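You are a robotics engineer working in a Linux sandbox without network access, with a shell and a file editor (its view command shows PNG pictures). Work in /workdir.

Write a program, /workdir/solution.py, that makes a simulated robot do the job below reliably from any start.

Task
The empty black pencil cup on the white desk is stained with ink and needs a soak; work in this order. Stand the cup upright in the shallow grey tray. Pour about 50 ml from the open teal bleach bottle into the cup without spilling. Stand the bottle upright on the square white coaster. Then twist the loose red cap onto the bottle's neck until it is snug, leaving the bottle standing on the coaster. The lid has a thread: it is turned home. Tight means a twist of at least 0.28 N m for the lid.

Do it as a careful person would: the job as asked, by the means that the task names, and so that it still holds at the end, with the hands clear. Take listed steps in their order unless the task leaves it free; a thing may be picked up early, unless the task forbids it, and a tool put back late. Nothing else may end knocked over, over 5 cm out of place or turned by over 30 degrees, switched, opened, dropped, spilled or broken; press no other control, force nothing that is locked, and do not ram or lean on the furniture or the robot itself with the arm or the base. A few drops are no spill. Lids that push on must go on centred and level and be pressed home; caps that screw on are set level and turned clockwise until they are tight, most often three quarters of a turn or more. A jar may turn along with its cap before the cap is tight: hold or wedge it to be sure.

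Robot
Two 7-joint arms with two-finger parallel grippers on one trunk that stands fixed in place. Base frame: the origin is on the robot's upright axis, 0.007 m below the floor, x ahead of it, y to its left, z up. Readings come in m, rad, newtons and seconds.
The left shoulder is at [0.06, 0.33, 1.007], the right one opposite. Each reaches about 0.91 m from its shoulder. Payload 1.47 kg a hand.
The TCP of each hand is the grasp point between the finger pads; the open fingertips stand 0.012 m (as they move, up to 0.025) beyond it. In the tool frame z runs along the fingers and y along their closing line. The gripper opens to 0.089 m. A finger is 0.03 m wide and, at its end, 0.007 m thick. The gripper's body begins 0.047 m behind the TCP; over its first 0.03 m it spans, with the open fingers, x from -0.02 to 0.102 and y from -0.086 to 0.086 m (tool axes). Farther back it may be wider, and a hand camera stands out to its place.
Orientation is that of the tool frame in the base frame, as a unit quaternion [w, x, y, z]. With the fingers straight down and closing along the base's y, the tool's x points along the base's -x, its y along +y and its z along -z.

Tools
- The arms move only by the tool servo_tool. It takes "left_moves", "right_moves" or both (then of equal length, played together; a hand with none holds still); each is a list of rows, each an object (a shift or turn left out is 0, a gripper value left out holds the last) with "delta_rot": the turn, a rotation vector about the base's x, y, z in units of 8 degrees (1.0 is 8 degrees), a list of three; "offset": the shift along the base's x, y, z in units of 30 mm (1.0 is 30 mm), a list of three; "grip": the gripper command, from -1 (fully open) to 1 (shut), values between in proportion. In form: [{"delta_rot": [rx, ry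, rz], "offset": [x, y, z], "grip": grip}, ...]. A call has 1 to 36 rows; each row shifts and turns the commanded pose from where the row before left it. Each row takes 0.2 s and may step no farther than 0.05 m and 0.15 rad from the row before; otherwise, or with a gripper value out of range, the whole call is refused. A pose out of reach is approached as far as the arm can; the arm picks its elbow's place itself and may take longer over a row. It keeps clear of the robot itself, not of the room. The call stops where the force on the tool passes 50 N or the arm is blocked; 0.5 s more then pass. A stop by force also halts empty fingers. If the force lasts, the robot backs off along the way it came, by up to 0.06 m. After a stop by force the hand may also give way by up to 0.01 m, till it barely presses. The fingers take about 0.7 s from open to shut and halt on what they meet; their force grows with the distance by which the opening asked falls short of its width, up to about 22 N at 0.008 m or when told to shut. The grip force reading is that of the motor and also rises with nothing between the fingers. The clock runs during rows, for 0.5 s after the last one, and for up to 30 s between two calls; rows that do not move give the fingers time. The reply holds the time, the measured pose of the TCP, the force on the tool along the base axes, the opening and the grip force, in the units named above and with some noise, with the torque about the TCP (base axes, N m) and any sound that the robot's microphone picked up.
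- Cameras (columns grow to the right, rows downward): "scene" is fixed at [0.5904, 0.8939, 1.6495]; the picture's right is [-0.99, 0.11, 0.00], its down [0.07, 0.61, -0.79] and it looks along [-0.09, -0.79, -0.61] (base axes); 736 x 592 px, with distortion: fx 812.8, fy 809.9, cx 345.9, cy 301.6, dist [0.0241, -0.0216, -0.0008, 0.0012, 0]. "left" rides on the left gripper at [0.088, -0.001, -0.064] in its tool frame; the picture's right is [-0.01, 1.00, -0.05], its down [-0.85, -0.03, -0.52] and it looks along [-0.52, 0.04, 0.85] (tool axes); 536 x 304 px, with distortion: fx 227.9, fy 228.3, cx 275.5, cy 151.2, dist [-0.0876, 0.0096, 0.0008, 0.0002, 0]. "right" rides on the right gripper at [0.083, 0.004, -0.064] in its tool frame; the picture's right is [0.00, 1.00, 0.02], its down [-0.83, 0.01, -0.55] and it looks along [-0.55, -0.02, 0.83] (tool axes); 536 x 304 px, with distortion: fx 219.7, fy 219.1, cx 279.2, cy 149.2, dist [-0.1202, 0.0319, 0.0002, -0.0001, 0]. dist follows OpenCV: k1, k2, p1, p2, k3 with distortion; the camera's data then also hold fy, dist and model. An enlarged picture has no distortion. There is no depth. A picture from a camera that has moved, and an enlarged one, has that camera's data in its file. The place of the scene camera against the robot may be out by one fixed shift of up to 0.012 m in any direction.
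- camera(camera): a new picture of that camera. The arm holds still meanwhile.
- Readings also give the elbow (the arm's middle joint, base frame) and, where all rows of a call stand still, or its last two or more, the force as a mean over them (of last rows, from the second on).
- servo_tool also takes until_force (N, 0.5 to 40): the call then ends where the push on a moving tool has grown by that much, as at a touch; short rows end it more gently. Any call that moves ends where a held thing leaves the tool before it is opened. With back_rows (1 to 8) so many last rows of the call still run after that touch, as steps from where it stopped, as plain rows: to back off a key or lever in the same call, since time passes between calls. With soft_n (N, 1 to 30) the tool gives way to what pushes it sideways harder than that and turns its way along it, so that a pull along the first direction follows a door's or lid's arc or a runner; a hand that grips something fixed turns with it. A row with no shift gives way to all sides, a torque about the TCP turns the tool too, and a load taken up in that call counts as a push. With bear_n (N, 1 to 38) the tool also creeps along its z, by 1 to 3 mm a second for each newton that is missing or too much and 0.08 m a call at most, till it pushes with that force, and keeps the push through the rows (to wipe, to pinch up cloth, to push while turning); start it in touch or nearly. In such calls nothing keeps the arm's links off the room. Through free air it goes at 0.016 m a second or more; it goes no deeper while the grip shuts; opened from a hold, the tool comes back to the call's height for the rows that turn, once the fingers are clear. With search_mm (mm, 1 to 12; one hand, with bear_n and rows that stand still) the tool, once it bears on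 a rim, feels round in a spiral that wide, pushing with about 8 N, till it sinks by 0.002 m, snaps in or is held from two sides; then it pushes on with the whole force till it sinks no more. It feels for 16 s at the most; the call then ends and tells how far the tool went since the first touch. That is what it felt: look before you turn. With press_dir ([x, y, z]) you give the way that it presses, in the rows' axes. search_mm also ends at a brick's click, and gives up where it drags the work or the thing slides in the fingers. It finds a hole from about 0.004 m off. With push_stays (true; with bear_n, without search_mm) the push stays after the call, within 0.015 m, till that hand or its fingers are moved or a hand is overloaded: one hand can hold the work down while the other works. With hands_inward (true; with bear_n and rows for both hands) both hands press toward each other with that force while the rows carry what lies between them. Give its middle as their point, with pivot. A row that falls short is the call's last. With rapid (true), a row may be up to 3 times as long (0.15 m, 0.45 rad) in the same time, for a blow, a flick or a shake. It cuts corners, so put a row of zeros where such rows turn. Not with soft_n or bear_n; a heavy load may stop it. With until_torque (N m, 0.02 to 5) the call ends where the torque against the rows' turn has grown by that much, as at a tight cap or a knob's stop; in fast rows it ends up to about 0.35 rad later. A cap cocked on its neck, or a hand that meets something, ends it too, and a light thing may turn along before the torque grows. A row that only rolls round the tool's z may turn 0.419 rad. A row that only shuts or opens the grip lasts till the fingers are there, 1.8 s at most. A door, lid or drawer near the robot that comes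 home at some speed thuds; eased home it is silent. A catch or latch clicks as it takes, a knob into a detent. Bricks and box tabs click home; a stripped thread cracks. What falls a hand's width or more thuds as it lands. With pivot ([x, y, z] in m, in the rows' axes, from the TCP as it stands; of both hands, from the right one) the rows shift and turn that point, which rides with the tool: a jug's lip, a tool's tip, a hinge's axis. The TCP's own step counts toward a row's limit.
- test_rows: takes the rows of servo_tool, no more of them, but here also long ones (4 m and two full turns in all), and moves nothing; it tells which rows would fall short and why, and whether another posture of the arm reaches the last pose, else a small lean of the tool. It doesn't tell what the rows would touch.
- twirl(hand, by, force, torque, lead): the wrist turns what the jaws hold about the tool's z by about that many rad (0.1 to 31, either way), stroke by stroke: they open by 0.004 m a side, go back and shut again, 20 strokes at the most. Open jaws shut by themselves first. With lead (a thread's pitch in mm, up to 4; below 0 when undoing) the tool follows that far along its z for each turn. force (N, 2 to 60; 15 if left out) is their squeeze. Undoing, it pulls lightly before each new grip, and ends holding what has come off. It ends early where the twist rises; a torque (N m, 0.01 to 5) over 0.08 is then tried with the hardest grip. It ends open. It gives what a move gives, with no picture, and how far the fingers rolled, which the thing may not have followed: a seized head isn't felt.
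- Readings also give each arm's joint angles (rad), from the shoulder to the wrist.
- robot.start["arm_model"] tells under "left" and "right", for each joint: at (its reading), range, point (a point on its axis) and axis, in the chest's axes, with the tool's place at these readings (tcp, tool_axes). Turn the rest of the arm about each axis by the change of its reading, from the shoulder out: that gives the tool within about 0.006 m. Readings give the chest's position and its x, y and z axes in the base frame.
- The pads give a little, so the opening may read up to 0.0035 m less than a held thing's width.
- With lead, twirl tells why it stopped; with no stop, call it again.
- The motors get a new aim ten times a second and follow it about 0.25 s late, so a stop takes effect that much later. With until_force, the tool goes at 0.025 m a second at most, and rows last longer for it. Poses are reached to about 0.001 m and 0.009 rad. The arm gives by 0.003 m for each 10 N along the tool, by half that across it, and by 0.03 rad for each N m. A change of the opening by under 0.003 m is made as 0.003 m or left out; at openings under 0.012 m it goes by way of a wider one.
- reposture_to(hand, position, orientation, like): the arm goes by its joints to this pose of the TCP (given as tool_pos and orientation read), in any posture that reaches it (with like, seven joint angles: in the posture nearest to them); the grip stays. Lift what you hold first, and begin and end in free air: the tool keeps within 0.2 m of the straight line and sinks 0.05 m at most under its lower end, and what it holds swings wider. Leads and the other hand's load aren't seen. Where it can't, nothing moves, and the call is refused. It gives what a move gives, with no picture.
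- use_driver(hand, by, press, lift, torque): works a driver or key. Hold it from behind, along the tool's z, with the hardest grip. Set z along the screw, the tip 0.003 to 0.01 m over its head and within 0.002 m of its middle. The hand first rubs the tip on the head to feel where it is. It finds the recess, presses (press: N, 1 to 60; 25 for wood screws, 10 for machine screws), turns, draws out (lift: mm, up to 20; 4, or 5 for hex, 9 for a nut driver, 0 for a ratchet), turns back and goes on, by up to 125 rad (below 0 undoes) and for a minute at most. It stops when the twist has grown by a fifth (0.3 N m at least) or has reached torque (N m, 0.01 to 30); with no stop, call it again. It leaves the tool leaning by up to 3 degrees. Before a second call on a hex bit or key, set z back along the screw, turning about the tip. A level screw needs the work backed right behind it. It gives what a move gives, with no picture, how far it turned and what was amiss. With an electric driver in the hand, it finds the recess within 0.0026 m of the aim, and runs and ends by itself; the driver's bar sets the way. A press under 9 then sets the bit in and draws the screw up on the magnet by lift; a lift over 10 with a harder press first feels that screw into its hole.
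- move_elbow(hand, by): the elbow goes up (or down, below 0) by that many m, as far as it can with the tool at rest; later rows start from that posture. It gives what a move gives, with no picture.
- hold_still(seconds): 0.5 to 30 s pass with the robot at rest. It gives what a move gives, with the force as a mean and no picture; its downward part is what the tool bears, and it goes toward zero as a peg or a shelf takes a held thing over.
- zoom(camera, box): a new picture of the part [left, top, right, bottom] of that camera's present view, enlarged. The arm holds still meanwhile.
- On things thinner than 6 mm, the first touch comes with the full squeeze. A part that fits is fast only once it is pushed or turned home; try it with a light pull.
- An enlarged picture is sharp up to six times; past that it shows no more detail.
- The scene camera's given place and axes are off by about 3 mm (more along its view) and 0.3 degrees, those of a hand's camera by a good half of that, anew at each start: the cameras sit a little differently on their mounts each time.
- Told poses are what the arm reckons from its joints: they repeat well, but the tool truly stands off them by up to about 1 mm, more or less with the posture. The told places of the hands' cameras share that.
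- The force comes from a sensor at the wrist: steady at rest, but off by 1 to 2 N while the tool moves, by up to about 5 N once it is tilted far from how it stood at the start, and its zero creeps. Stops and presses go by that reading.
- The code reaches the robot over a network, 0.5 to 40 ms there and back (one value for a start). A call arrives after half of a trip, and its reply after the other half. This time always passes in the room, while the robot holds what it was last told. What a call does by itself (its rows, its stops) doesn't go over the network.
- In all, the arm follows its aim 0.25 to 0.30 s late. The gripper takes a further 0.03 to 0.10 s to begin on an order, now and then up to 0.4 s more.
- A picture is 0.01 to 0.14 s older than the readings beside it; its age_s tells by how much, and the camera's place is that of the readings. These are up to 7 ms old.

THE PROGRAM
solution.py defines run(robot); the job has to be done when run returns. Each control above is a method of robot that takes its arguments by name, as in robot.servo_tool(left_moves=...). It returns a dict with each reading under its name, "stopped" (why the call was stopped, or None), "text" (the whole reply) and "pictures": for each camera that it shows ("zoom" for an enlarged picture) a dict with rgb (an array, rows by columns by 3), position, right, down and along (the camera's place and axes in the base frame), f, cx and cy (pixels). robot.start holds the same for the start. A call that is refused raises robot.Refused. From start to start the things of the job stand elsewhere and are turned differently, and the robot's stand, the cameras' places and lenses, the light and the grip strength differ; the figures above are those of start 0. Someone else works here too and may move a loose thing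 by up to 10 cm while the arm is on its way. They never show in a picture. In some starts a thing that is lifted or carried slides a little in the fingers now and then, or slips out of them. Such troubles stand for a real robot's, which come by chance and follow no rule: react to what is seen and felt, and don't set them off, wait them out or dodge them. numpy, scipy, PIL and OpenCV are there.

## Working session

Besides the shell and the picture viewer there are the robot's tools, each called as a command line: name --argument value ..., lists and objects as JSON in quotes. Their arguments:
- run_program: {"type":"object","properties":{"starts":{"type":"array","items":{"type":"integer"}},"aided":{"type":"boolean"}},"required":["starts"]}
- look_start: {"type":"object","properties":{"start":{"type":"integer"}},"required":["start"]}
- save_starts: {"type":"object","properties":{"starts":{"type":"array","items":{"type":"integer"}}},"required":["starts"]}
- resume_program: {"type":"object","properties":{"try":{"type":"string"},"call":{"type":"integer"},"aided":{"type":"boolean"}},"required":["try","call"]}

Start 0 reads:
clock: 0.0
left_tool_pos: [0.3588, 0.597, 1.208]
left_orientation: [0.0, 0.0, 1.0, 0.0]
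left_wrist_force: [0.0, 0.0, 0.0]
left_torque: [0.0, 0.0, 0.0]
left_opening: 0.0888
left_grasp_force: 0.0
left_joint angles: [-0.431, -0.159, -0.255, 1.503, -0.04, 1.792, 2.449]
left_elbow: [0.058, 0.3441, 1.304]
right_tool_pos: [0.3613, -0.1512, 1.1806]
right_orientation: [0.0, 0.001, 1.0, 0.0]
right_wrist_force: [0.0, 0.0, 0.0]
right_torque: [0.0, 0.0, 0.0]
right_opening: 0.0888
right_grasp_force: 0.1
right_joint angles: [1.15, -0.407, -0.435, 1.775, -0.169, 1.738, -2.423]
right_elbow: [0.0501, -0.405, 1.295]
chest position: [-0.0, 0.0001, 1.0066]
chest axes: [[1.0, -0.0005, 0.0], [0.0005, 1.0, 0.0], [0.0, 0.0, 1.0]]
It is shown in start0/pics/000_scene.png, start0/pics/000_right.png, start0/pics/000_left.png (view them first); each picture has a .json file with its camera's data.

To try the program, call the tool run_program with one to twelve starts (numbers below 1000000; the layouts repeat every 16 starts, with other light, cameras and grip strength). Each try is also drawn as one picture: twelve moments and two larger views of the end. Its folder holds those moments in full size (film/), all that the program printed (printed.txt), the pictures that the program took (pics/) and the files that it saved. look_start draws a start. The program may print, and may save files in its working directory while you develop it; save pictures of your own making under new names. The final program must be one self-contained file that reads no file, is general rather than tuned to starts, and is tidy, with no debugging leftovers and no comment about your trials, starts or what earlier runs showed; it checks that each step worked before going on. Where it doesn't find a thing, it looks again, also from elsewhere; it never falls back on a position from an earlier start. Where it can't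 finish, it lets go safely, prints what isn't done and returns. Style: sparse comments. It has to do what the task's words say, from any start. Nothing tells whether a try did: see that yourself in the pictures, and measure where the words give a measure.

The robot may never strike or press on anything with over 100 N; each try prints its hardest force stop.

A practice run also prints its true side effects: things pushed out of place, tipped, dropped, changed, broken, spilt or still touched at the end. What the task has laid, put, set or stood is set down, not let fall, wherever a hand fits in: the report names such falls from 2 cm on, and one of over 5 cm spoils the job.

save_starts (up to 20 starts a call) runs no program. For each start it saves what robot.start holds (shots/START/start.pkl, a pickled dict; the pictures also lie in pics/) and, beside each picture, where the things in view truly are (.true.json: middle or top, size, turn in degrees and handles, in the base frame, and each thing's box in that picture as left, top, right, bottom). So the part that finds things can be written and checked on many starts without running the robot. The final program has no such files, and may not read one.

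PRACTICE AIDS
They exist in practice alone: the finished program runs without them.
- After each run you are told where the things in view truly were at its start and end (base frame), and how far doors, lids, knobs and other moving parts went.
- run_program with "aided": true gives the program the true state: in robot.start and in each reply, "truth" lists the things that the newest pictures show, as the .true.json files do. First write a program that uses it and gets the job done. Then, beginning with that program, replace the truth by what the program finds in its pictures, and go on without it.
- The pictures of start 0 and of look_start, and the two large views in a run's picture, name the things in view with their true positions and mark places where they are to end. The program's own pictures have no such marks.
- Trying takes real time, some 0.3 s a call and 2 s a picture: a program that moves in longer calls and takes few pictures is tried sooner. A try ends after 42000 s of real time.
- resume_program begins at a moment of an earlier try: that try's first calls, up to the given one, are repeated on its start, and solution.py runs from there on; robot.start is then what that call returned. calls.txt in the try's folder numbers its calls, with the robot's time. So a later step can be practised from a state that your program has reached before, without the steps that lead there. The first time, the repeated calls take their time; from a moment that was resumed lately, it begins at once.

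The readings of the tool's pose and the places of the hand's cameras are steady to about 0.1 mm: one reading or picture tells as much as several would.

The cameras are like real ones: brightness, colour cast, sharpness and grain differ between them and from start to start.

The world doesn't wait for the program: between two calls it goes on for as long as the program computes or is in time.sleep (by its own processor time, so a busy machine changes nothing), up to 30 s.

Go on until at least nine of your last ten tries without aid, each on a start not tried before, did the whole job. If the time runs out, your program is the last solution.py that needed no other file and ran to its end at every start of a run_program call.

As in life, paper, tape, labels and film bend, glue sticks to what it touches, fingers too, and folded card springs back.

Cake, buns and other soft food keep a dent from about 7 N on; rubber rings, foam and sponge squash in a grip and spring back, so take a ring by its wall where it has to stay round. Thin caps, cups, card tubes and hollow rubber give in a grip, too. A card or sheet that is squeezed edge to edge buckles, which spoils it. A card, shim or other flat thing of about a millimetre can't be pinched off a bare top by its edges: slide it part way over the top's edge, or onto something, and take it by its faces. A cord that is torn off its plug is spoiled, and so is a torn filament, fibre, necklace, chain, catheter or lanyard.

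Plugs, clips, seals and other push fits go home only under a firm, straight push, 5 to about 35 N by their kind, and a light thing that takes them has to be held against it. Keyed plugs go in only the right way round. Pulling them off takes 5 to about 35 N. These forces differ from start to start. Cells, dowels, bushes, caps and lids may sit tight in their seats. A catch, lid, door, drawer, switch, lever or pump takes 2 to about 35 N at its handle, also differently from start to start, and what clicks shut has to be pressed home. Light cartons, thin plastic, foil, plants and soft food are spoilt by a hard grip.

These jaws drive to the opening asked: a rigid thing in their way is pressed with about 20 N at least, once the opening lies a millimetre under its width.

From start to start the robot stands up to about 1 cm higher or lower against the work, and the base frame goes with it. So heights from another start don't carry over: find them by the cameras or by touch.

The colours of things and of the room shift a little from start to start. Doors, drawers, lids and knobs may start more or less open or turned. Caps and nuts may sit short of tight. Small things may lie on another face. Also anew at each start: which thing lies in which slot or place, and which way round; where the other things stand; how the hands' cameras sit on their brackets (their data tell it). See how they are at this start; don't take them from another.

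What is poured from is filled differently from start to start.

```bash
cd /workdir; ls -laR . | head -50; cat start0/pics/*.json; nproc; free -g; python3 -c "import cv2, scipy, numpy; print(cv2.__version__, scipy.__version__, numpy.__version__)"
```

```text
.:
total 16
drwxr-xr-x  4 agent agent 4096 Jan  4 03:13 .
drwxr-xr-x 22 root  root  4096 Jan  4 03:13 ..
drwxr-xr-x  2 agent agent 4096 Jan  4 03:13 pics
drwxr-xr-x  3 agent agent 4096 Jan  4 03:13 start0

./pics:
total 8
drwxr-xr-x 2 agent agent 4096 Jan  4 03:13 .
drwxr-xr-x 4 agent agent 4096 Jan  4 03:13 ..

./start0:
total 12
drwxr-xr-x 3 agent agent 4096 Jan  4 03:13 .
drwxr-xr-x 4 agent agent 4096 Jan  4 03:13 ..
drwxr-xr-x 2 agent agent 4096 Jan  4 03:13 pics

./start0/pics:
total 1124
drwxr-xr-x 2 agent agent   4096 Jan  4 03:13 .
drwxr-xr-x 3 agent agent   4096 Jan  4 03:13 ..
-rw-r--r-- 1 agent agent    271 Jan  1  1970 000_left.json
-rw-r--r-- 1 agent agent 264083 Jan  1  1970 000_left.png
-rw-r--r-- 1 agent agent    277 Jan  1  1970 000_right.json
-rw-r--r-- 1 agent agent 277357 Jan  1  1970 000_right.png
-rw-r--r-- 1 agent agent    276 Jan  1  1970 000_scene.json
-rw-r--r-- 1 agent agent 581640 Jan  1  1970 000_scene.png
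{"position": [0.2714, 0.5949, 1.273], "right": [0.0088, 0.9988, 0.048], "down": [0.8535, -0.0325, 0.52], "along": [0.521, 0.0364, -0.8528], "f": 227.9, "cx": 275.5, "cy": 151.2, "fy": 228.3, "dist": [-0.0876, 0.0096, 0.0008, 0.0002, 0], "model": "radial", "age_s": 0.081}{"position": [0.279, -0.1471, 1.2458], "right": [0.0009, 0.9997, -0.0234], "down": [0.8325, 0.0122, 0.5539], "along": [0.554, -0.0199, -0.8323], "f": 219.7, "cx": 279.2, "cy": 149.2, "fy": 219.1, "dist": [-0.1202, 0.0319, 0.0002, -0.0001, 0], "model": "radial", "age_s": 0.096}{"position": [0.5904, 0.8939, 1.6495], "right": [-0.9942, 0.1078, 0.0], "down": [0.0658, 0.6069, -0.792], "along": [-0.0853, -0.7874, -0.6105], "f": 812.8, "cx": 345.9, "cy": 301.6, "fy": 809.9, "dist": [0.0241, -0.0216, -0.0008, 0.0012, 0], "model": "radial", "age_s": 0.086}2
               total        used        free      shared  buff/cache   available
Mem:               3           0           3           0           0           3
Swap:              0           0           0
4.12.0 1.16.1 2.3.5
```

View /workdir/start0/pics/000_scene.png

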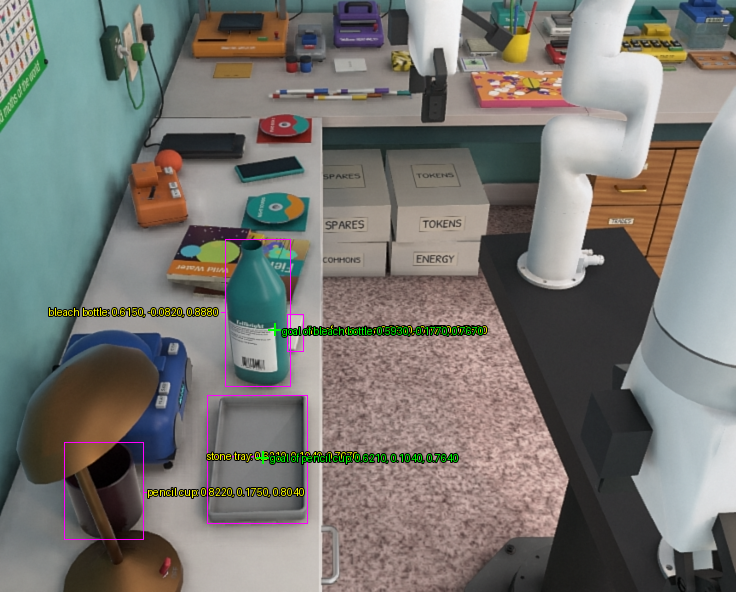

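View /workdir/start0/pics/000_right.png

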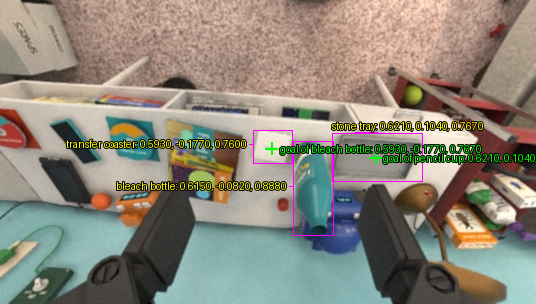

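View /workdir/start0/pics/000_left.png

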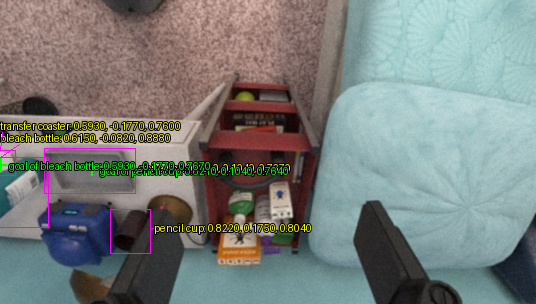

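save_starts --starts '[0,1,2,3,4,5,6,7,8,9,10,11,12,13,14,15]'

```text
shots/0: start.pkl, pics/000_scene.true.json, pics/000_right.true.json, pics/000_left.true.json
shots/1: start.pkl, pics/000_scene.true.json, pics/000_right.true.json, pics/000_left.true.json
shots/2: start.pkl, pics/000_scene.true.json, pics/000_right.true.json, pics/000_left.true.json
shots/3: start.pkl, pics/000_scene.true.json, pics/000_right.true.json, pics/000_left.true.json
shots/4: start.pkl, pics/000_scene.true.json, pics/000_right.true.json, pics/000_left.true.json
shots/5: start.pkl, pics/000_scene.true.json, pics/000_right.true.json, pics/000_left.true.json
shots/6: start.pkl, pics/000_scene.true.json, pics/000_right.true.json, pics/000_left.true.json
shots/7: start.pkl, pics/000_scene.true.json, pics/000_right.true.json, pics/000_left.true.json
shots/8: start.pkl, pics/000_scene.true.json, pics/000_right.true.json, pics/000_left.true.json
shots/9: start.pkl, pics/000_scene.true.json, pics/000_right.true.json, pics/000_left.true.json
shots/10: start.pkl, pics/000_scene.true.json, pics/000_right.true.json, pics/000_left.true.json
shots/11: start.pkl, pics/000_scene.true.json, pics/000_right.true.json, pics/000_left.true.json
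shots/12: start.pkl, pics/000_scene.true.json, pics/000_right.true.json, pics/000_left.true.json
shots/13: start.pkl, pics/000_scene.true.json, pics/000_right.true.json, pics/000_left.true.json
shots/14: start.pkl, pics/000_scene.true.json, pics/000_right.true.json, pics/000_left.true.json
shots/15: start.pkl, pics/000_scene.true.json, pics/000_right.true.json, pics/000_left.true.json
```

```bash
cd /workdir; ls -R shots/0; cat shots/0/pics/*.true.json; python3 -c "
import pickle,pprint
s=pickle.load(open('shots/0/start.pkl','rb'))
for k,v in s.items():
    if k=='pictures':
        for c,p in v.items(): print(c,{a:(b.shape if hasattr(b,'shape') else b) for a,b in p.items()})
    else: print(k, repr(v)[:3000])
"
```

```text
shots/0:
pics
start.pkl

shots/0/pics:
000_left.json
000_left.png
000_left.true.json
000_right.json
000_right.png
000_right.true.json
000_scene.json
000_scene.png
000_scene.true.json
{"time_s": 0.0, "things": [{"name": "pencil cup", "centre": [0.822, 0.175, 0.804], "size": [0.086, 0.084, 0.095], "yaw": -99.0, "tilt": 0, "foot_top_z": [0.757, 0.852], "box": [110, 209, 150, 253]}, {"name": "stone tray", "centre": [0.621, 0.104, 0.767], "size": [0.22, 0.13, 0.02], "yaw": -94.0, "tilt": 0, "foot_top_z": [0.757, 0.777], "box": [44, 148, 135, 193]}, {"name": "bleach bottle", "centre": [0.615, -0.082, 0.888], "size": [0.088, 0.07, 0.263], "yaw": -21.0, "tilt": 0, "foot_top_z": [0.757, 1.02], "box": [-10, 157, 48, 227]}, {"name": "transfer coaster", "centre": [0.593, -0.177, 0.76], "size": [0.09, 0.09, 0.007], "yaw": -103.0, "tilt": 0, "foot_top_z": [0.757, 0.764], "box": [-10, 150, 15, 175]}]}{"time_s": 0.0, "things": [{"name": "pencil cup", "centre": [0.822, 0.175, 0.804], "size": [0.086, 0.084, 0.095], "yaw": -99.0, "tilt": 0, "foot_top_z": [0.757, 0.852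]}, {"name": "stone tray", "centre": [0.621, 0.104, 0.767], "size": [0.22, 0.13, 0.02], "yaw": -94.0, "tilt": 0, "foot_top_z": [0.757, 0.777], "box": [332, 133, 422, 181]}, {"name": "bleach bottle", "centre": [0.615, -0.082, 0.888], "size": [0.088, 0.07, 0.263], "yaw": -21.0, "tilt": 0, "foot_top_z": [0.757, 1.02], "box": [293, 141, 333, 235]}, {"name": "transfer coaster", "centre": [0.593, -0.177, 0.76], "size": [0.09, 0.09, 0.007], "yaw": -103.0, "tilt": 0, "foot_top_z": [0.757, 0.764], "box": [253, 130, 292, 163]}]}{"time_s": 0.0, "things": [{"name": "pencil cup", "centre": [0.822, 0.175, 0.804], "size": [0.086, 0.084, 0.095], "yaw": -99.0, "tilt": 0, "foot_top_z": [0.757, 0.852], "box": [64, 442, 143, 539]}, {"name": "stone tray", "centre": [0.621, 0.104, 0.767], "size": [0.22, 0.13, 0.02], "yaw": -94.0, "tilt": 0, "foot_top_z": [0.757, 0.777], "box": [207, 395, 307, 523]}, {"name": "bleach bottle", "centre": [0.615, -0.082, 0.888], "size": [0.088, 0.07, 0.263], "yaw": -21.0, "tilt": 0, "foot_top_z": [0.757, 1.02], "box": [225, 239, 290, 386]}, {"name": "transfer coaster", "centre": [0.593, -0.177, 0.76], "size": [0.09, 0.09, 0.007], "yaw": -103.0, "tilt": 0, "foot_top_z": [0.757, 0.764], "box": [287, 314, 303, 351]}]}stopped None
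text 'clock: 0.0\nleft_tool_pos: [0.3588, 0.597, 1.208]\nleft_orientation: [0.0, 0.0, 1.0, 0.0]\nleft_wrist_force: [0.0, 0.0, 0.0]\nleft_torque: [0.0, 0.0, 0.0]\nleft_opening: 0.0888\nleft_grasp_force: 0.0\nleft_joint angles: [-0.431, -0.159, -0.255, 1.503, -0.04, 1.792, 2.449]\nleft_elbow: [0.058, 0.3441, 1.304]\nright_tool_pos: [0.3613, -0.1512, 1.1806]\nright_orientation: [0.0, 0.001, 1.0, 0.0]\nright_wrist_force: [0.0, 0.0, 0.0]\nright_torque: [0.0, 0.0, 0.0]\nright_opening: 0.0888\nright_grasp_force: 0.1\nright_joint angles: [1.15, -0.407, -0.435, 1.775, -0.169, 1.738, -2.423]\nright_elbow: [0.0501, -0.405, 1.295]\nchest position: [-0.0, 0.0001, 1.0066]\nchest axes: [[1.0, -0.0005, 0.0], [0.0005, 1.0, 0.0], [0.0, 0.0, 1.0]]'
clock 0.0
left_tool_pos [0.3588, 0.597, 1.208]
left_orientation [0.0, 0.0, 1.0, 0.0]
left_wrist_force [0.0, 0.0, 0.0]
left_torque [0.0, 0.0, 0.0]
left_opening 0.0888
left_grasp_force 0.0
left_joint angles [-0.431, -0.159, -0.255, 1.503, -0.04, 1.792, 2.449]
left_elbow [0.058, 0.3441, 1.304]
right_tool_pos [0.3613, -0.1512, 1.1806]
right_orientation [0.0, 0.001, 1.0, 0.0]
right_wrist_force [0.0, 0.0, 0.0]
right_torque [0.0, 0.0, 0.0]
right_opening 0.0888
right_grasp_force 0.1
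right_joint angles [1.15, -0.407, -0.435, 1.775, -0.169, 1.738, -2.423]
right_elbow [0.0501, -0.405, 1.295]
chest position [-0.0, 0.0001, 1.0066]
chest axes [[1.0, -0.0005, 0.0], [0.0005, 1.0, 0.0], [0.0, 0.0, 1.0]]
scene {'position': (3,), 'right': (3,), 'down': (3,), 'along': (3,), 'f': 812.8, 'cx': 345.9, 'cy': 301.6, 'fy': 809.9, 'dist': (5,), 'model': 'radial', 'age_s': 0.086, 'rgb': (592, 736, 3)}
right {'position': (3,), 'right': (3,), 'down': (3,), 'along': (3,), 'f': 219.7, 'cx': 279.2, 'cy': 149.2, 'fy': 219.1, 'dist': (5,), 'model': 'radial', 'age_s': 0.096, 'rgb': (304, 536, 3)}
left {'position': (3,), 'right': (3,), 'down': (3,), 'along': (3,), 'f': 227.9, 'cx': 275.5, 'cy': 151.2, 'fy': 228.3, 'dist': (5,), 'model': 'radial', 'age_s': 0.081, 'rgb': (304, 536, 3)}
arm_model {'left': {'at': [-0.43179, -0.15848, -0.25464, 1.50325, -0.04084, 1.7921, 2.44922], 'range': [[-3.05433, 3.05433], [-2.02458, 2.05949], [-3.05433, 3.05433], [-0.05236, 3.15905], [-3.05433, 3.05433], [-1.65806, 3.10669], [-3.05433, 3.05433]], 'point': [[0.06, 0.33, 0.0], [0.06, 0.33, 0.0], [0.018, 0.3107, 0.2893], [0.0581, 0.3437, 0.2973], [0.3002, 0.5486, 0.4479], [0.3002, 0.5486, 0.4479], [0.3587, 0.5971, 0.3509]], 'axis': [[0.0, 0.0, -1.0], [-0.4185, 0.9082, 0.0], [0.1433, 0.066, -0.9875], [-0.6309, 0.7748, -0.0397], [-0.7511, -0.6228, -0.219], [-0.6383, 0.7698, 0.0001], [0.0004, 0.0002, 1.0]], 'slides': [False, False, False, False, False, False, False], 'tcp': [0.3586, 0.597, 0.2011], 'tool_axes': [[-1.0, 0.0, 0.0004], [0.0, 1.0, -0.0002], [-0.0004, -0.0002, -1.0]]}, 'right': {'at': [1.14982, -0.40736, -0.43494, 1.7743, -0.16965, 1.73782, -2.42304], 'range': [[-3.05433, 3.05433], [-2.02458, 2.05949], [-3.05433, 3.05433], [-0.05236, 3.15905], [-3.05433, 3.05433], [-1.65806, 3.10669], [-3.05433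, 3.05433]], 'point': [[0.06, -0.33, 0.0], [0.06, -0.33, 0.0], [0.0126, -0.4359, 0.269], [0.0506, -0.4051, 0.2879], [0.304, -0.2011, 0.4202], [0.304, -0.2011, 0.4202], [0.3612, -0.1511, 0.3232]], 'axis': [[0.0, 0.0, 1.0], [-0.9127, 0.4087, 0.0], [-0.1619, -0.3615, 0.9182], [-0.6696, 0.7237, 0.1669], [0.7426, 0.6487, 0.1663], [-0.6579, 0.7531, 0.0005], [-0.0003, 0.0004, -1.0]], 'slides': [False, False, False, False, False, False, False], 'tcp': [0.3612, -0.151, 0.1734], 'tool_axes': [[-1.0, 0.0005, 0.0003], [0.0005, 1.0, 0.0004], [-0.0003, 0.0004, -1.0]]}}
```

```bash
cd /workdir; python3 -c "
from PIL import Image
import pickle
for g in range(4):
    W=Image.new('RGB',(736*2,592*2))
    for i in range(4):
        s=pickle.load(open(f'shots/{g*4+i}/start.pkl','rb'))
        W.paste(Image.fromarray(s['pictures']['scene']['rgb']),((i%2)*736,(i//2)*592))
    W.save(f'/tmp/m{g}.png')
"
```

```text
(no output)
```

View /tmp/m0.png

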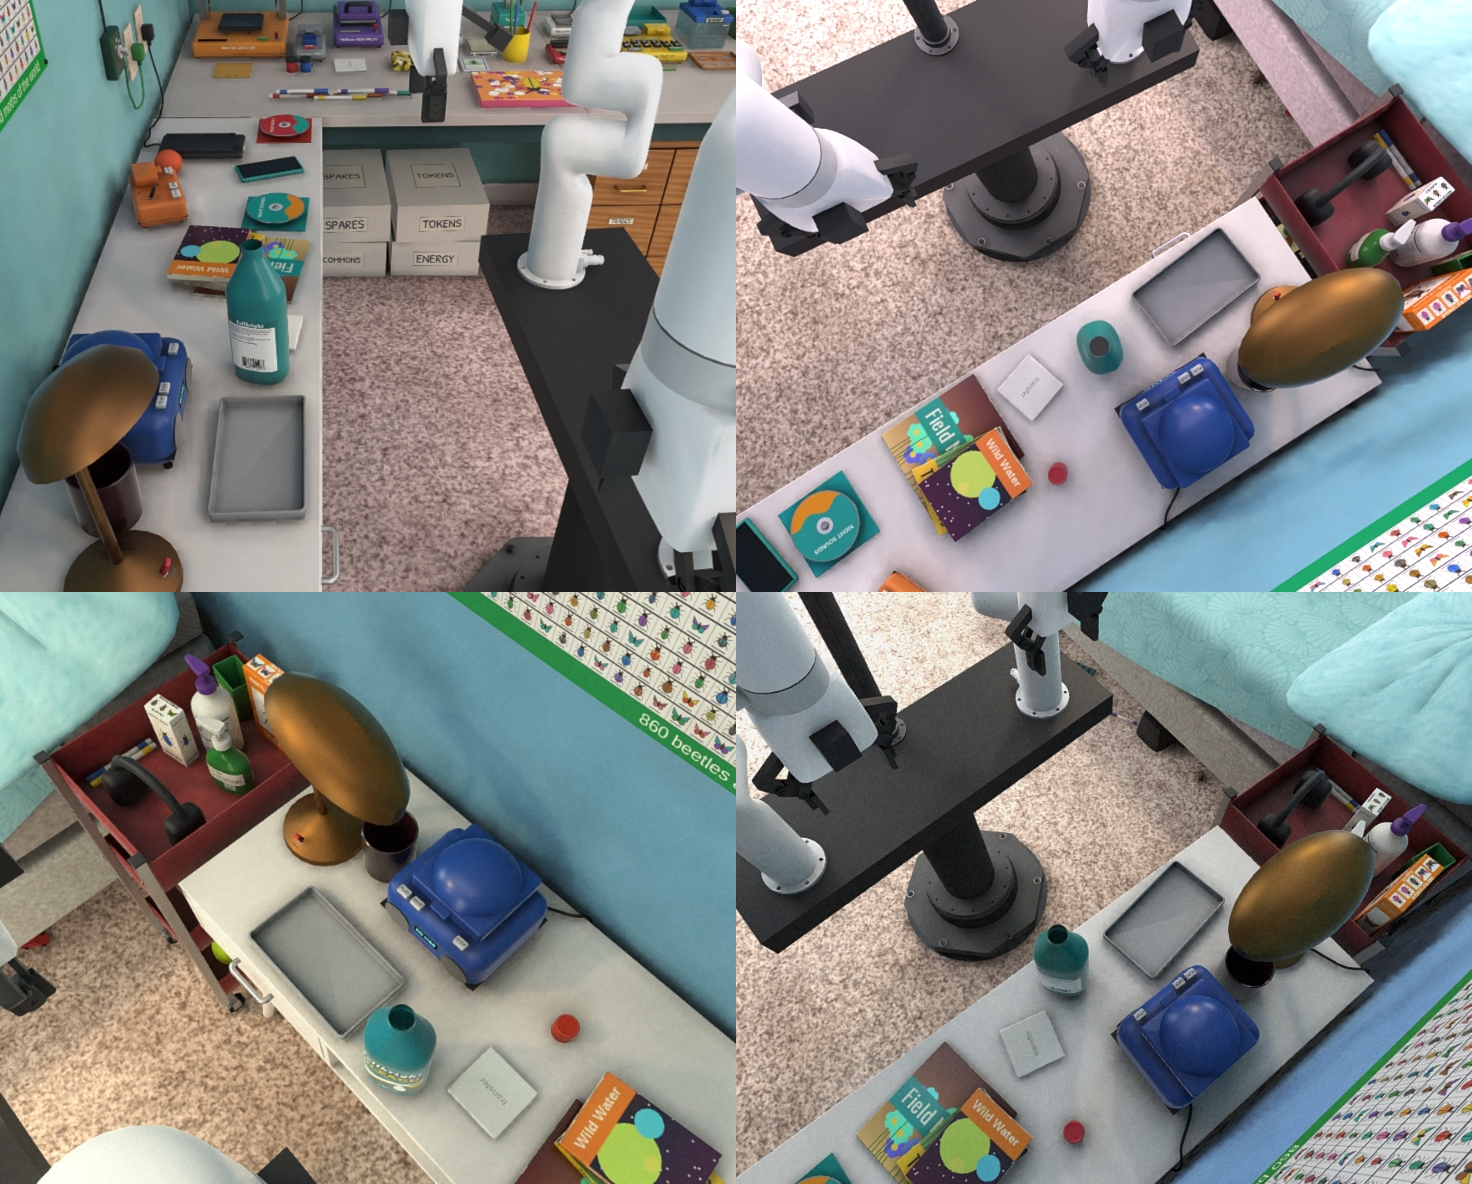

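View /tmp/m1.png

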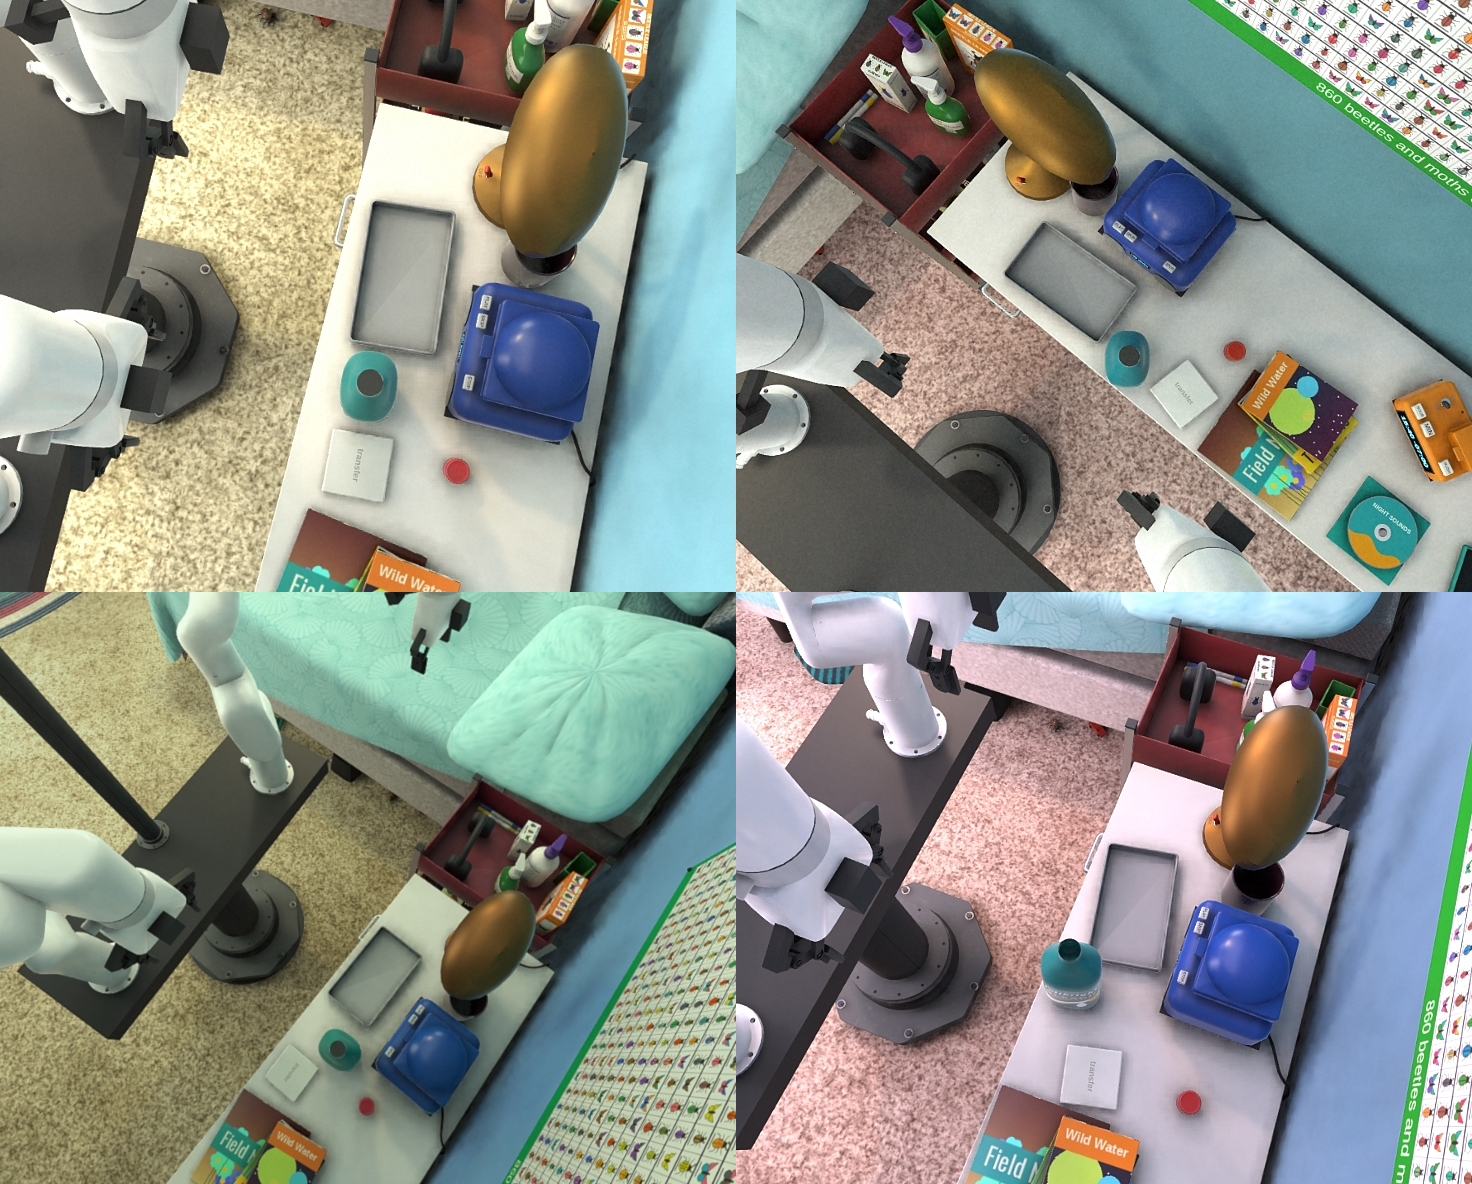

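View /tmp/m2.png

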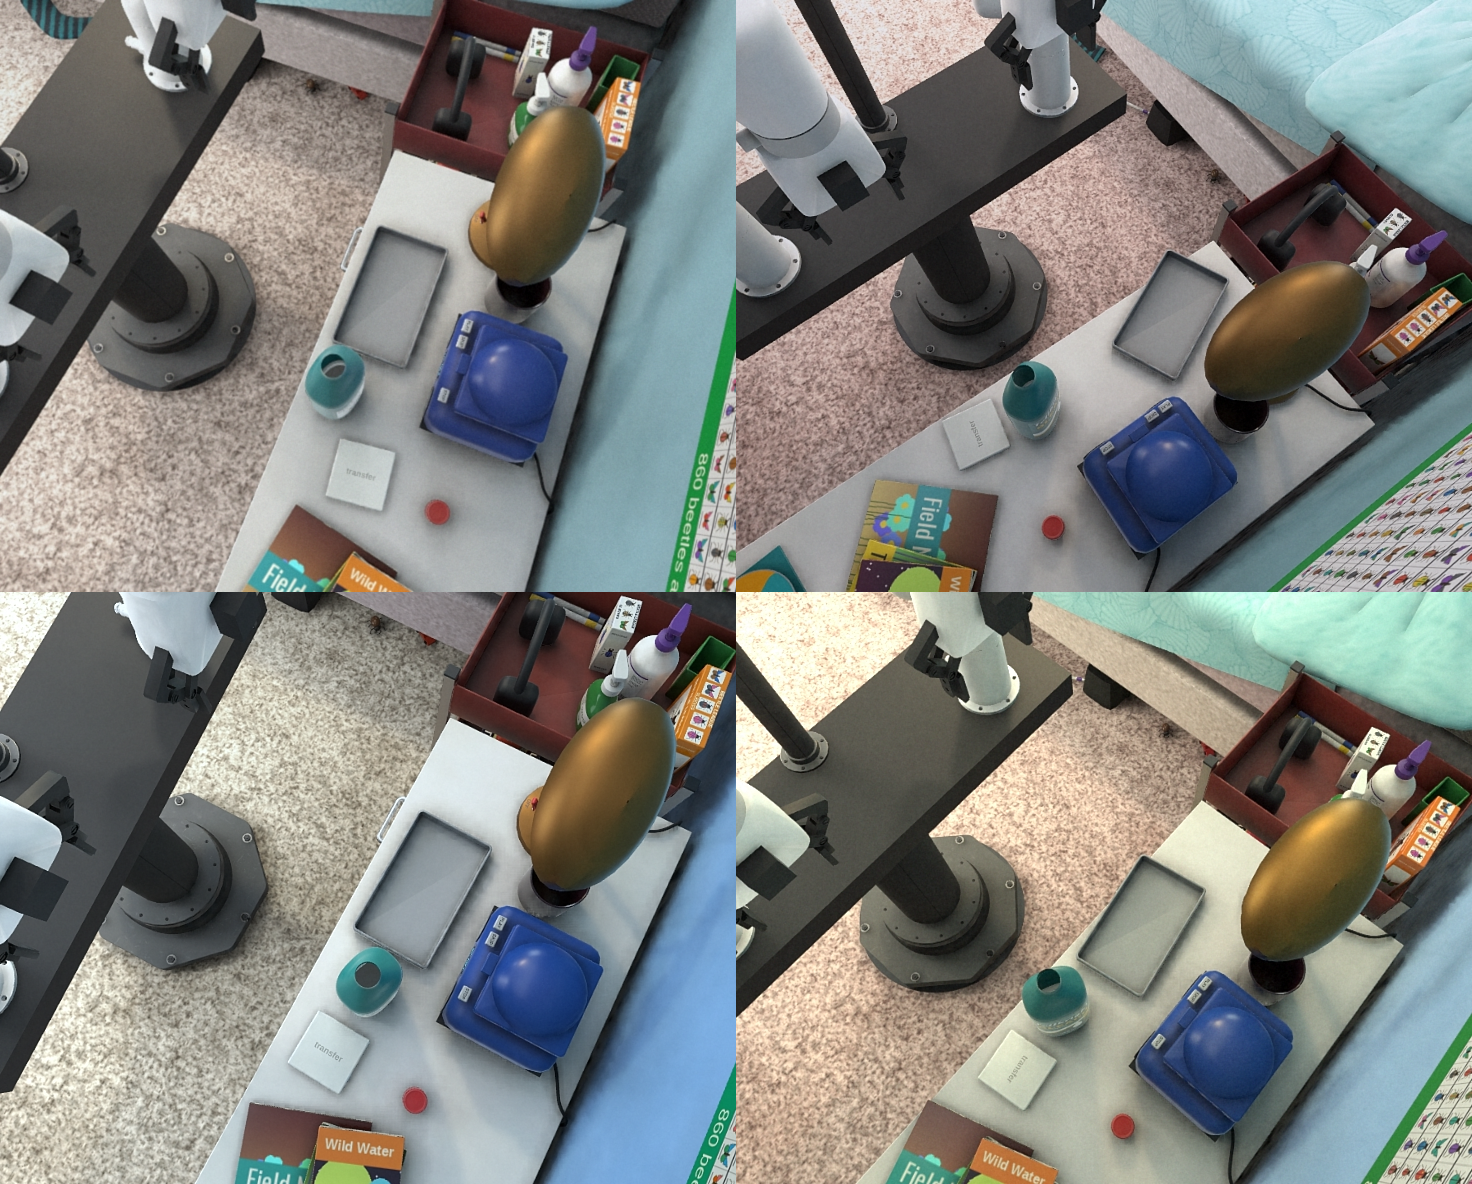

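View /tmp/m3.png

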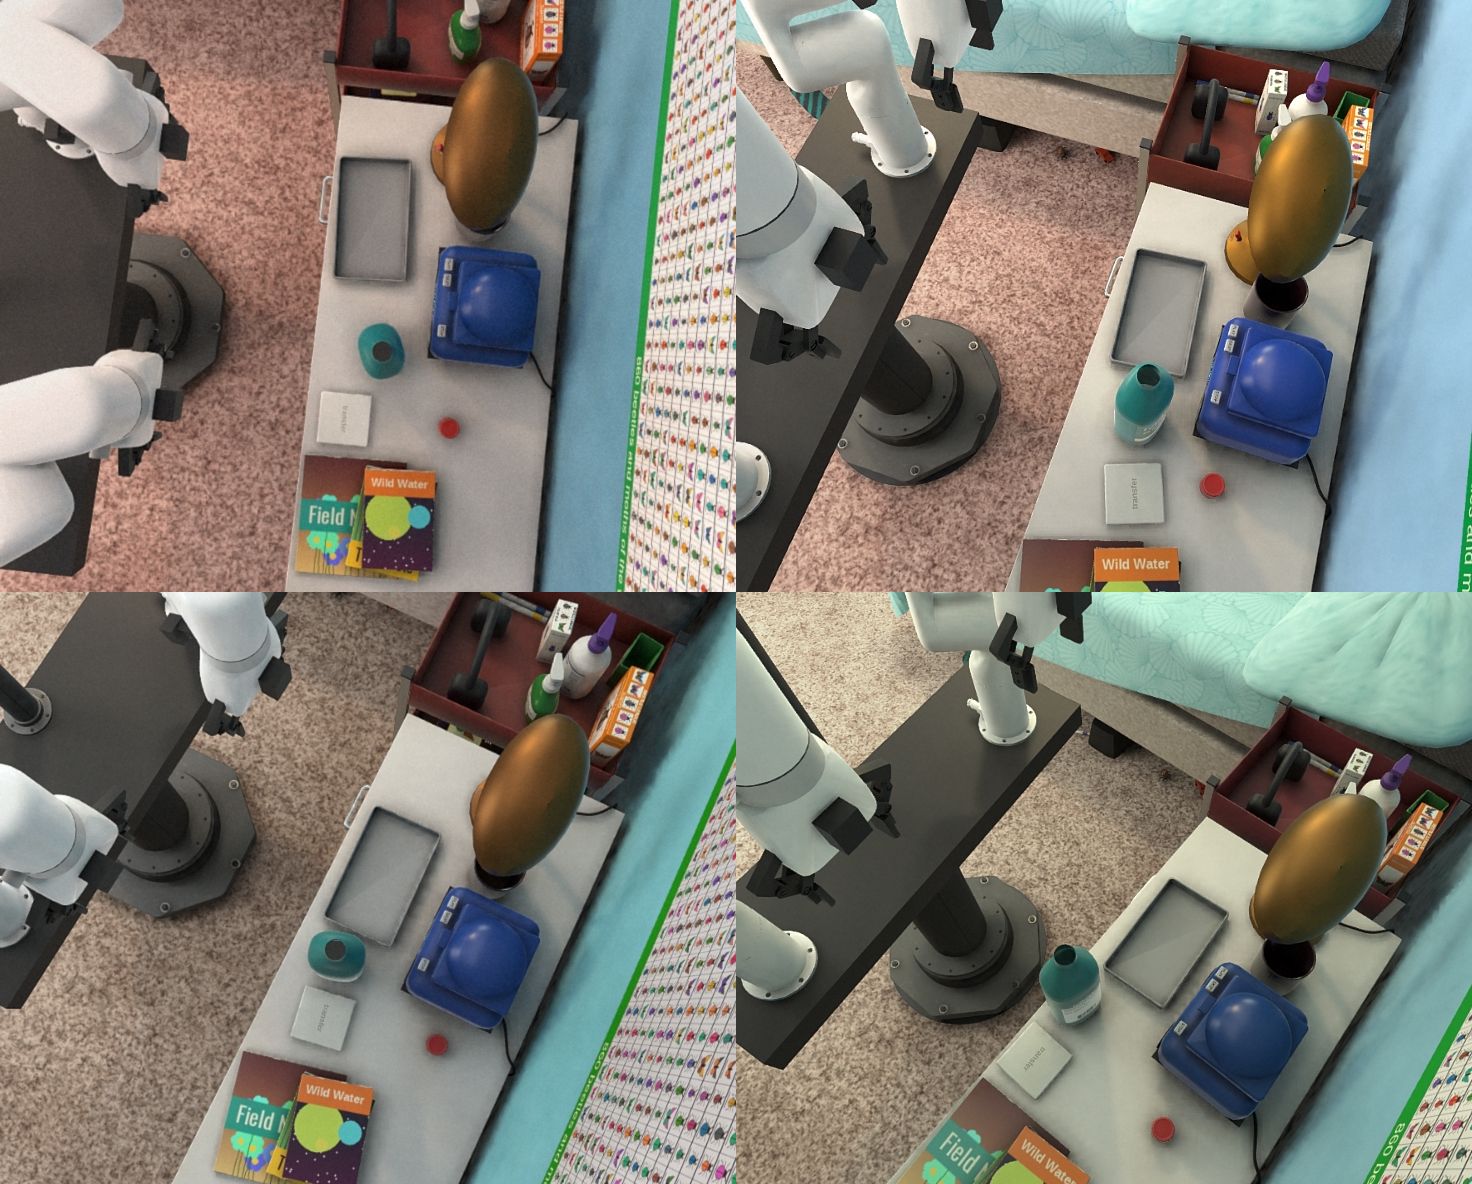

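```bash
cd /workdir; python3 -c "
import json,pickle
for i in range(16):
    T={}
    for c in ['scene','left','right']:
        for t in json.load(open(f'shots/{i}/pics/000_{c}.true.json'))['things']: T[t['name']]=t
    s=pickle.load(open(f'shots/{i}/start.pkl','rb'))
    print(i, s['left_tool_pos'], s['right_tool_pos'], s['pictures']['scene']['position'], s['pictures']['scene']['along'])
    for n,t in T.items(): print('    ',n,t['centre'],t['size'],t['yaw'],t['tilt'],t['foot_top_z'], {k:v for k,v in t.items() if k not in ('name','centre','size','yaw','tilt','foot_top_z','box')})
"
```

```text
0 [0.3588, 0.597, 1.208] [0.3613, -0.1512, 1.1806] [0.5904 0.8939 1.6495] [-0.0853 -0.7874 -0.6105]
     pencil cup [0.822, 0.175, 0.804] [0.086, 0.084, 0.095] -99.0 0 [0.757, 0.852] {}
     stone tray [0.621, 0.104, 0.767] [0.22, 0.13, 0.02] -94.0 0 [0.757, 0.777] {}
     bleach bottle [0.615, -0.082, 0.888] [0.088, 0.07, 0.263] -21.0 0 [0.757, 1.02] {}
     transfer coaster [0.593, -0.177, 0.76] [0.09, 0.09, 0.007] -103.0 0 [0.757, 0.764] {}
1 [0.3347, 0.2037, 1.1958] [0.3584, -0.1581, 1.1793] [0.6364 0.0156 1.8142] [-0.1093  0.0555 -0.9925]
     pencil cup [0.768, 0.247, 0.793] [0.086, 0.084, 0.095] -76.0 0 [0.745, 0.84] {}
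     stone tray [0.589, 0.226, 0.755] [0.22, 0.13, 0.02] 101.0 0 [0.745, 0.765] {}
     bleach bottle [0.614, 0.012, 0.877] [0.088, 0.07, 0.263] 174.0 0 [0.745, 1.008] {}
     transfer coaster [0.619, -0.139, 0.749] [0.09, 0.09, 0.007] -67.0 0 [0.745, 0.752] {}
2 [0.3531, 0.1687, 1.2505] [0.3702, -0.1282, 1.2414] [ 0.4272 -0.1905  1.7707] [ 0.3073  0.3342 -0.891 ]
     pencil cup [0.825, 0.223, 0.807] [0.086, 0.084, 0.095] -89.0 0 [0.76, 0.855] {}
     stone tray [0.634, 0.158, 0.77] [0.22, 0.13, 0.02] -90.0 0 [0.76, 0.78] {}
     bleach bottle [0.602, -0.031, 0.891] [0.088, 0.07, 0.263] -66.0 0 [0.76, 1.023] {}
     transfer coaster [0.677, -0.144, 0.763] [0.09, 0.09, 0.007] 90.0 0 [0.76, 0.767] {}
3 [0.3525, 0.1707, 1.1882] [0.3552, -0.1663, 1.1968] [ 0.8414 -0.2171  1.749 ] [-0.3055  0.2743 -0.9118]
     pencil cup [0.82, 0.165, 0.791] [0.086, 0.084, 0.095] -84.0 0 [0.743, 0.838] {}
     stone tray [0.648, 0.145, 0.753] [0.22, 0.13, 0.02] -85.0 0 [0.743, 0.763] {}
     bleach bottle [0.605, -0.073, 0.874] [0.088, 0.07, 0.263] -142.0 0 [0.743, 1.006] {}
     transfer coaster [0.656, -0.195, 0.746] [0.09, 0.09, 0.007] 163.0 0 [0.743, 0.75] {}
4 [0.3722, 0.1228, 1.2201] [0.3696, -0.1297, 1.1523] [ 0.5689 -0.1252  1.7897] [-0.0323  0.1645 -0.9858]
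     pencil cup [0.784, 0.159, 0.805] [0.086, 0.084, 0.095] -104.0 0 [0.758, 0.853] {}
     stone tray [0.601, 0.097, 0.768] [0.22, 0.13, 0.02] -88.0 0 [0.758, 0.778] {}
     bleach bottle [0.58, -0.079, 0.889] [0.088, 0.07, 0.263] 93.0 0 [0.758, 1.021] {}
     transfer coaster [0.587, -0.185, 0.761] [0.09, 0.09, 0.007] -89.0 0 [0.758, 0.765] {}
5 [0.3701, 0.1289, 1.2197] [0.4215, -0.2571, 1.1684] [ 0.4897 -0.096   1.7919] [ 0.1207  0.0996 -0.9877]
     pencil cup [0.755, 0.152, 0.797] [0.086, 0.084, 0.095] -101.0 0 [0.749, 0.844] {}
     stone tray [0.596, 0.078, 0.759] [0.22, 0.13, 0.02] -86.0 0 [0.749, 0.769] {}
     bleach bottle [0.545, -0.094, 0.881] [0.088, 0.07, 0.263] 36.0 0 [0.749, 1.012] {}
     transfer coaster [0.571, -0.212, 0.753] [0.09, 0.09, 0.007] -103.0 0 [0.749, 0.756] {}
6 [0.3963, 0.5476, 1.1917] [0.3468, -0.181, 1.2215] [ 0.7024 -0.1784  1.9391] [-0.1854  0.289  -0.9392]
     pencil cup [0.827, 0.058, 0.796] [0.086, 0.084, 0.095] -104.0 0 [0.748, 0.843] {}
     stone tray [0.619, 0.001, 0.758] [0.22, 0.13, 0.02] -96.0 0 [0.748, 0.768] {}
     bleach bottle [0.648, -0.188, 0.88] [0.088, 0.07, 0.263] -2.0 0 [0.748, 1.011] {}
     transfer coaster [0.575, -0.289, 0.752] [0.09, 0.09, 0.007] -95.0 0 [0.748, 0.755] {}
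7 [0.3493, 0.1779, 1.2331] [0.3683, -0.1321, 1.1967] [ 0.6604 -0.2386  1.7707] [-0.1385  0.3439 -0.9287]
     pencil cup [0.776, 0.228, 0.802] [0.086, 0.084, 0.095] -84.0 0 [0.754, 0.849] {}
     stone tray [0.599, 0.135, 0.764] [0.22, 0.13, 0.02] -79.0 0 [0.754, 0.774] {}
     bleach bottle [0.558, -0.04, 0.886] [0.088, 0.07, 0.263] 18.0 0 [0.754, 1.017] {}
     transfer coaster [0.638, -0.159, 0.758] [0.09, 0.09, 0.007] -75.0 0 [0.754, 0.761] {}
8 [0.3725, 0.1197, 1.2209] [0.3428, -0.1881, 1.1621] [ 0.6835 -0.2012  1.781 ] [-0.1236  0.257  -0.9585]
     pencil cup [0.791, 0.169, 0.794] [0.086, 0.084, 0.095] -77.0 0 [0.747, 0.842] {}
     stone tray [0.61, 0.087, 0.757] [0.22, 0.13, 0.02] -85.0 0 [0.747, 0.767] {}
     bleach bottle [0.602, -0.095, 0.878] [0.088, 0.07, 0.263] -98.0 0 [0.747, 1.01] {}
     transfer coaster [0.691, -0.192, 0.75] [0.09, 0.09, 0.007] 11.0 0 [0.747, 0.754] {}
9 [0.3617, 0.1513, 1.2064] [0.3638, -0.1444, 1.1579] [ 0.8224 -0.1619  1.7798] [-0.3059  0.2433 -0.9205]
     pencil cup [0.808, 0.151, 0.798] [0.086, 0.084, 0.095] -100.0 0 [0.75, 0.845] {}
     stone tray [0.607, 0.197, 0.76] [0.22, 0.13, 0.02] -68.0 0 [0.75, 0.77] {}
     bleach bottle [0.602, -0.099, 0.882] [0.088, 0.07, 0.263] 119.0 0 [0.75, 1.013] {}
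     transfer coaster [0.564, -0.2, 0.754] [0.09, 0.09, 0.007] 167.0 0 [0.75, 0.757] {}
10 [0.3765, 0.1083, 1.2082] [0.3586, -0.1571, 1.2395] [ 0.6636 -0.1475  1.7989] [-0.0817  0.185  -0.9793]
     pencil cup [0.806, 0.149, 0.805] [0.086, 0.084, 0.095] -98.0 0 [0.757, 0.852] {}
     stone tray [0.63, 0.077, 0.767] [0.22, 0.13, 0.02] -96.0 0 [0.757, 0.777] {}
     bleach bottle [0.618, -0.095, 0.889] [0.088, 0.07, 0.263] 70.0 0 [0.757, 1.02] {}
     transfer coaster [0.599, -0.205, 0.761] [0.09, 0.09, 0.007] -7.0 0 [0.757, 0.764] {}
11 [0.3668, 0.1377, 1.2237] [0.3524, -0.1708, 1.1446] [ 0.7612 -0.1378  1.7599] [-0.2257  0.266  -0.9372]
     pencil cup [0.813, 0.197, 0.793] [0.086, 0.084, 0.095] -91.0 0 [0.745, 0.84] {}
     stone tray [0.602, 0.142, 0.755] [0.22, 0.13, 0.02] -82.0 0 [0.745, 0.765] {}
     bleach bottle [0.597, -0.055, 0.877] [0.088, 0.07, 0.263] 62.0 0 [0.745, 1.008] {}
     transfer coaster [0.602, -0.166, 0.749] [0.09, 0.09, 0.007] -83.0 0 [0.745, 0.752] {}
12 [0.3376, 0.1982, 1.1749] [0.3808, -0.0893, 1.2175] [ 0.6327 -0.009   2.1629] [-0.0075  0.0607 -0.9981]
     pencil cup [0.792, 0.247, 0.803] [0.086, 0.084, 0.095] -87.0 0 [0.756, 0.851] {}
     stone tray [0.606, 0.221, 0.766] [0.22, 0.13, 0.02] -86.0 0 [0.756, 0.776] {}
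     bleach bottle [0.648, -0.009, 0.887] [0.088, 0.07, 0.263] 112.0 0 [0.756, 1.019] {}
     transfer coaster [0.601, -0.135, 0.759] [0.09, 0.09, 0.007] -88.0 0 [0.756, 0.763] {}
13 [0.3514, 0.1726, 1.2021] [0.3669, -0.1365, 1.2336] [ 0.6551 -0.2922  1.7524] [-0.1121  0.3768 -0.9195]
     pencil cup [0.807, 0.194, 0.796] [0.086, 0.084, 0.095] -103.0 0 [0.748, 0.843] {}
     stone tray [0.627, 0.136, 0.758] [0.22, 0.13, 0.02] -87.0 0 [0.748, 0.768] {}
     bleach bottle [0.645, -0.054, 0.88] [0.088, 0.07, 0.263] 72.0 0 [0.748, 1.011] {}
     transfer coaster [0.667, -0.168, 0.752] [0.09, 0.09, 0.007] 108.0 0 [0.748, 0.755] {}
14 [0.3763, 0.109, 1.1817] [0.3514, -0.1732, 1.2449] [ 0.6885 -0.1698  2.1458] [-0.078   0.134  -0.9879]
     pencil cup [0.767, 0.159, 0.799] [0.086, 0.084, 0.095] -77.0 0 [0.752, 0.847] {}
     stone tray [0.606, 0.061, 0.762] [0.22, 0.13, 0.02] -84.0 0 [0.752, 0.772] {}
     bleach bottle [0.615, -0.103, 0.883] [0.088, 0.07, 0.263] -159.0 0 [0.752, 1.015] {}
     transfer coaster [0.641, -0.2, 0.755] [0.09, 0.09, 0.007] -76.0 0 [0.752, 0.759] {}
15 [0.368, 0.1343, 1.225] [0.3418, -0.1906, 1.1885] [ 0.7368 -0.2985  1.7225] [-0.2381  0.3744 -0.8962]
     pencil cup [0.801, 0.122, 0.789] [0.086, 0.084, 0.095] -113.0 0 [0.742, 0.837] {}
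     stone tray [0.613, 0.069, 0.752] [0.22, 0.13, 0.02] -94.0 0 [0.742, 0.762] {}
     bleach bottle [0.537, -0.109, 0.873] [0.088, 0.07, 0.263] -110.0 0 [0.742, 1.005] {}
     transfer coaster [0.533, -0.224, 0.745] [0.09, 0.09, 0.007] -98.0 0 [0.742, 0.749] {}
```

```bash
cd /workdir; python3 -c "
from PIL import Image
import pickle
W=Image.new('RGB',(536*2,304*4))
for i,k in enumerate([1,2,5,9]):
    s=pickle.load(open(f'shots/{k}/start.pkl','rb'))
    W.paste(Image.fromarray(s['pictures']['right']['rgb']),(0,i*304))
    W.paste(Image.fromarray(s['pictures']['left']['rgb']),(536,i*304))
W.save(f'/tmp/h.png')
"
```

```text
(no output)
```

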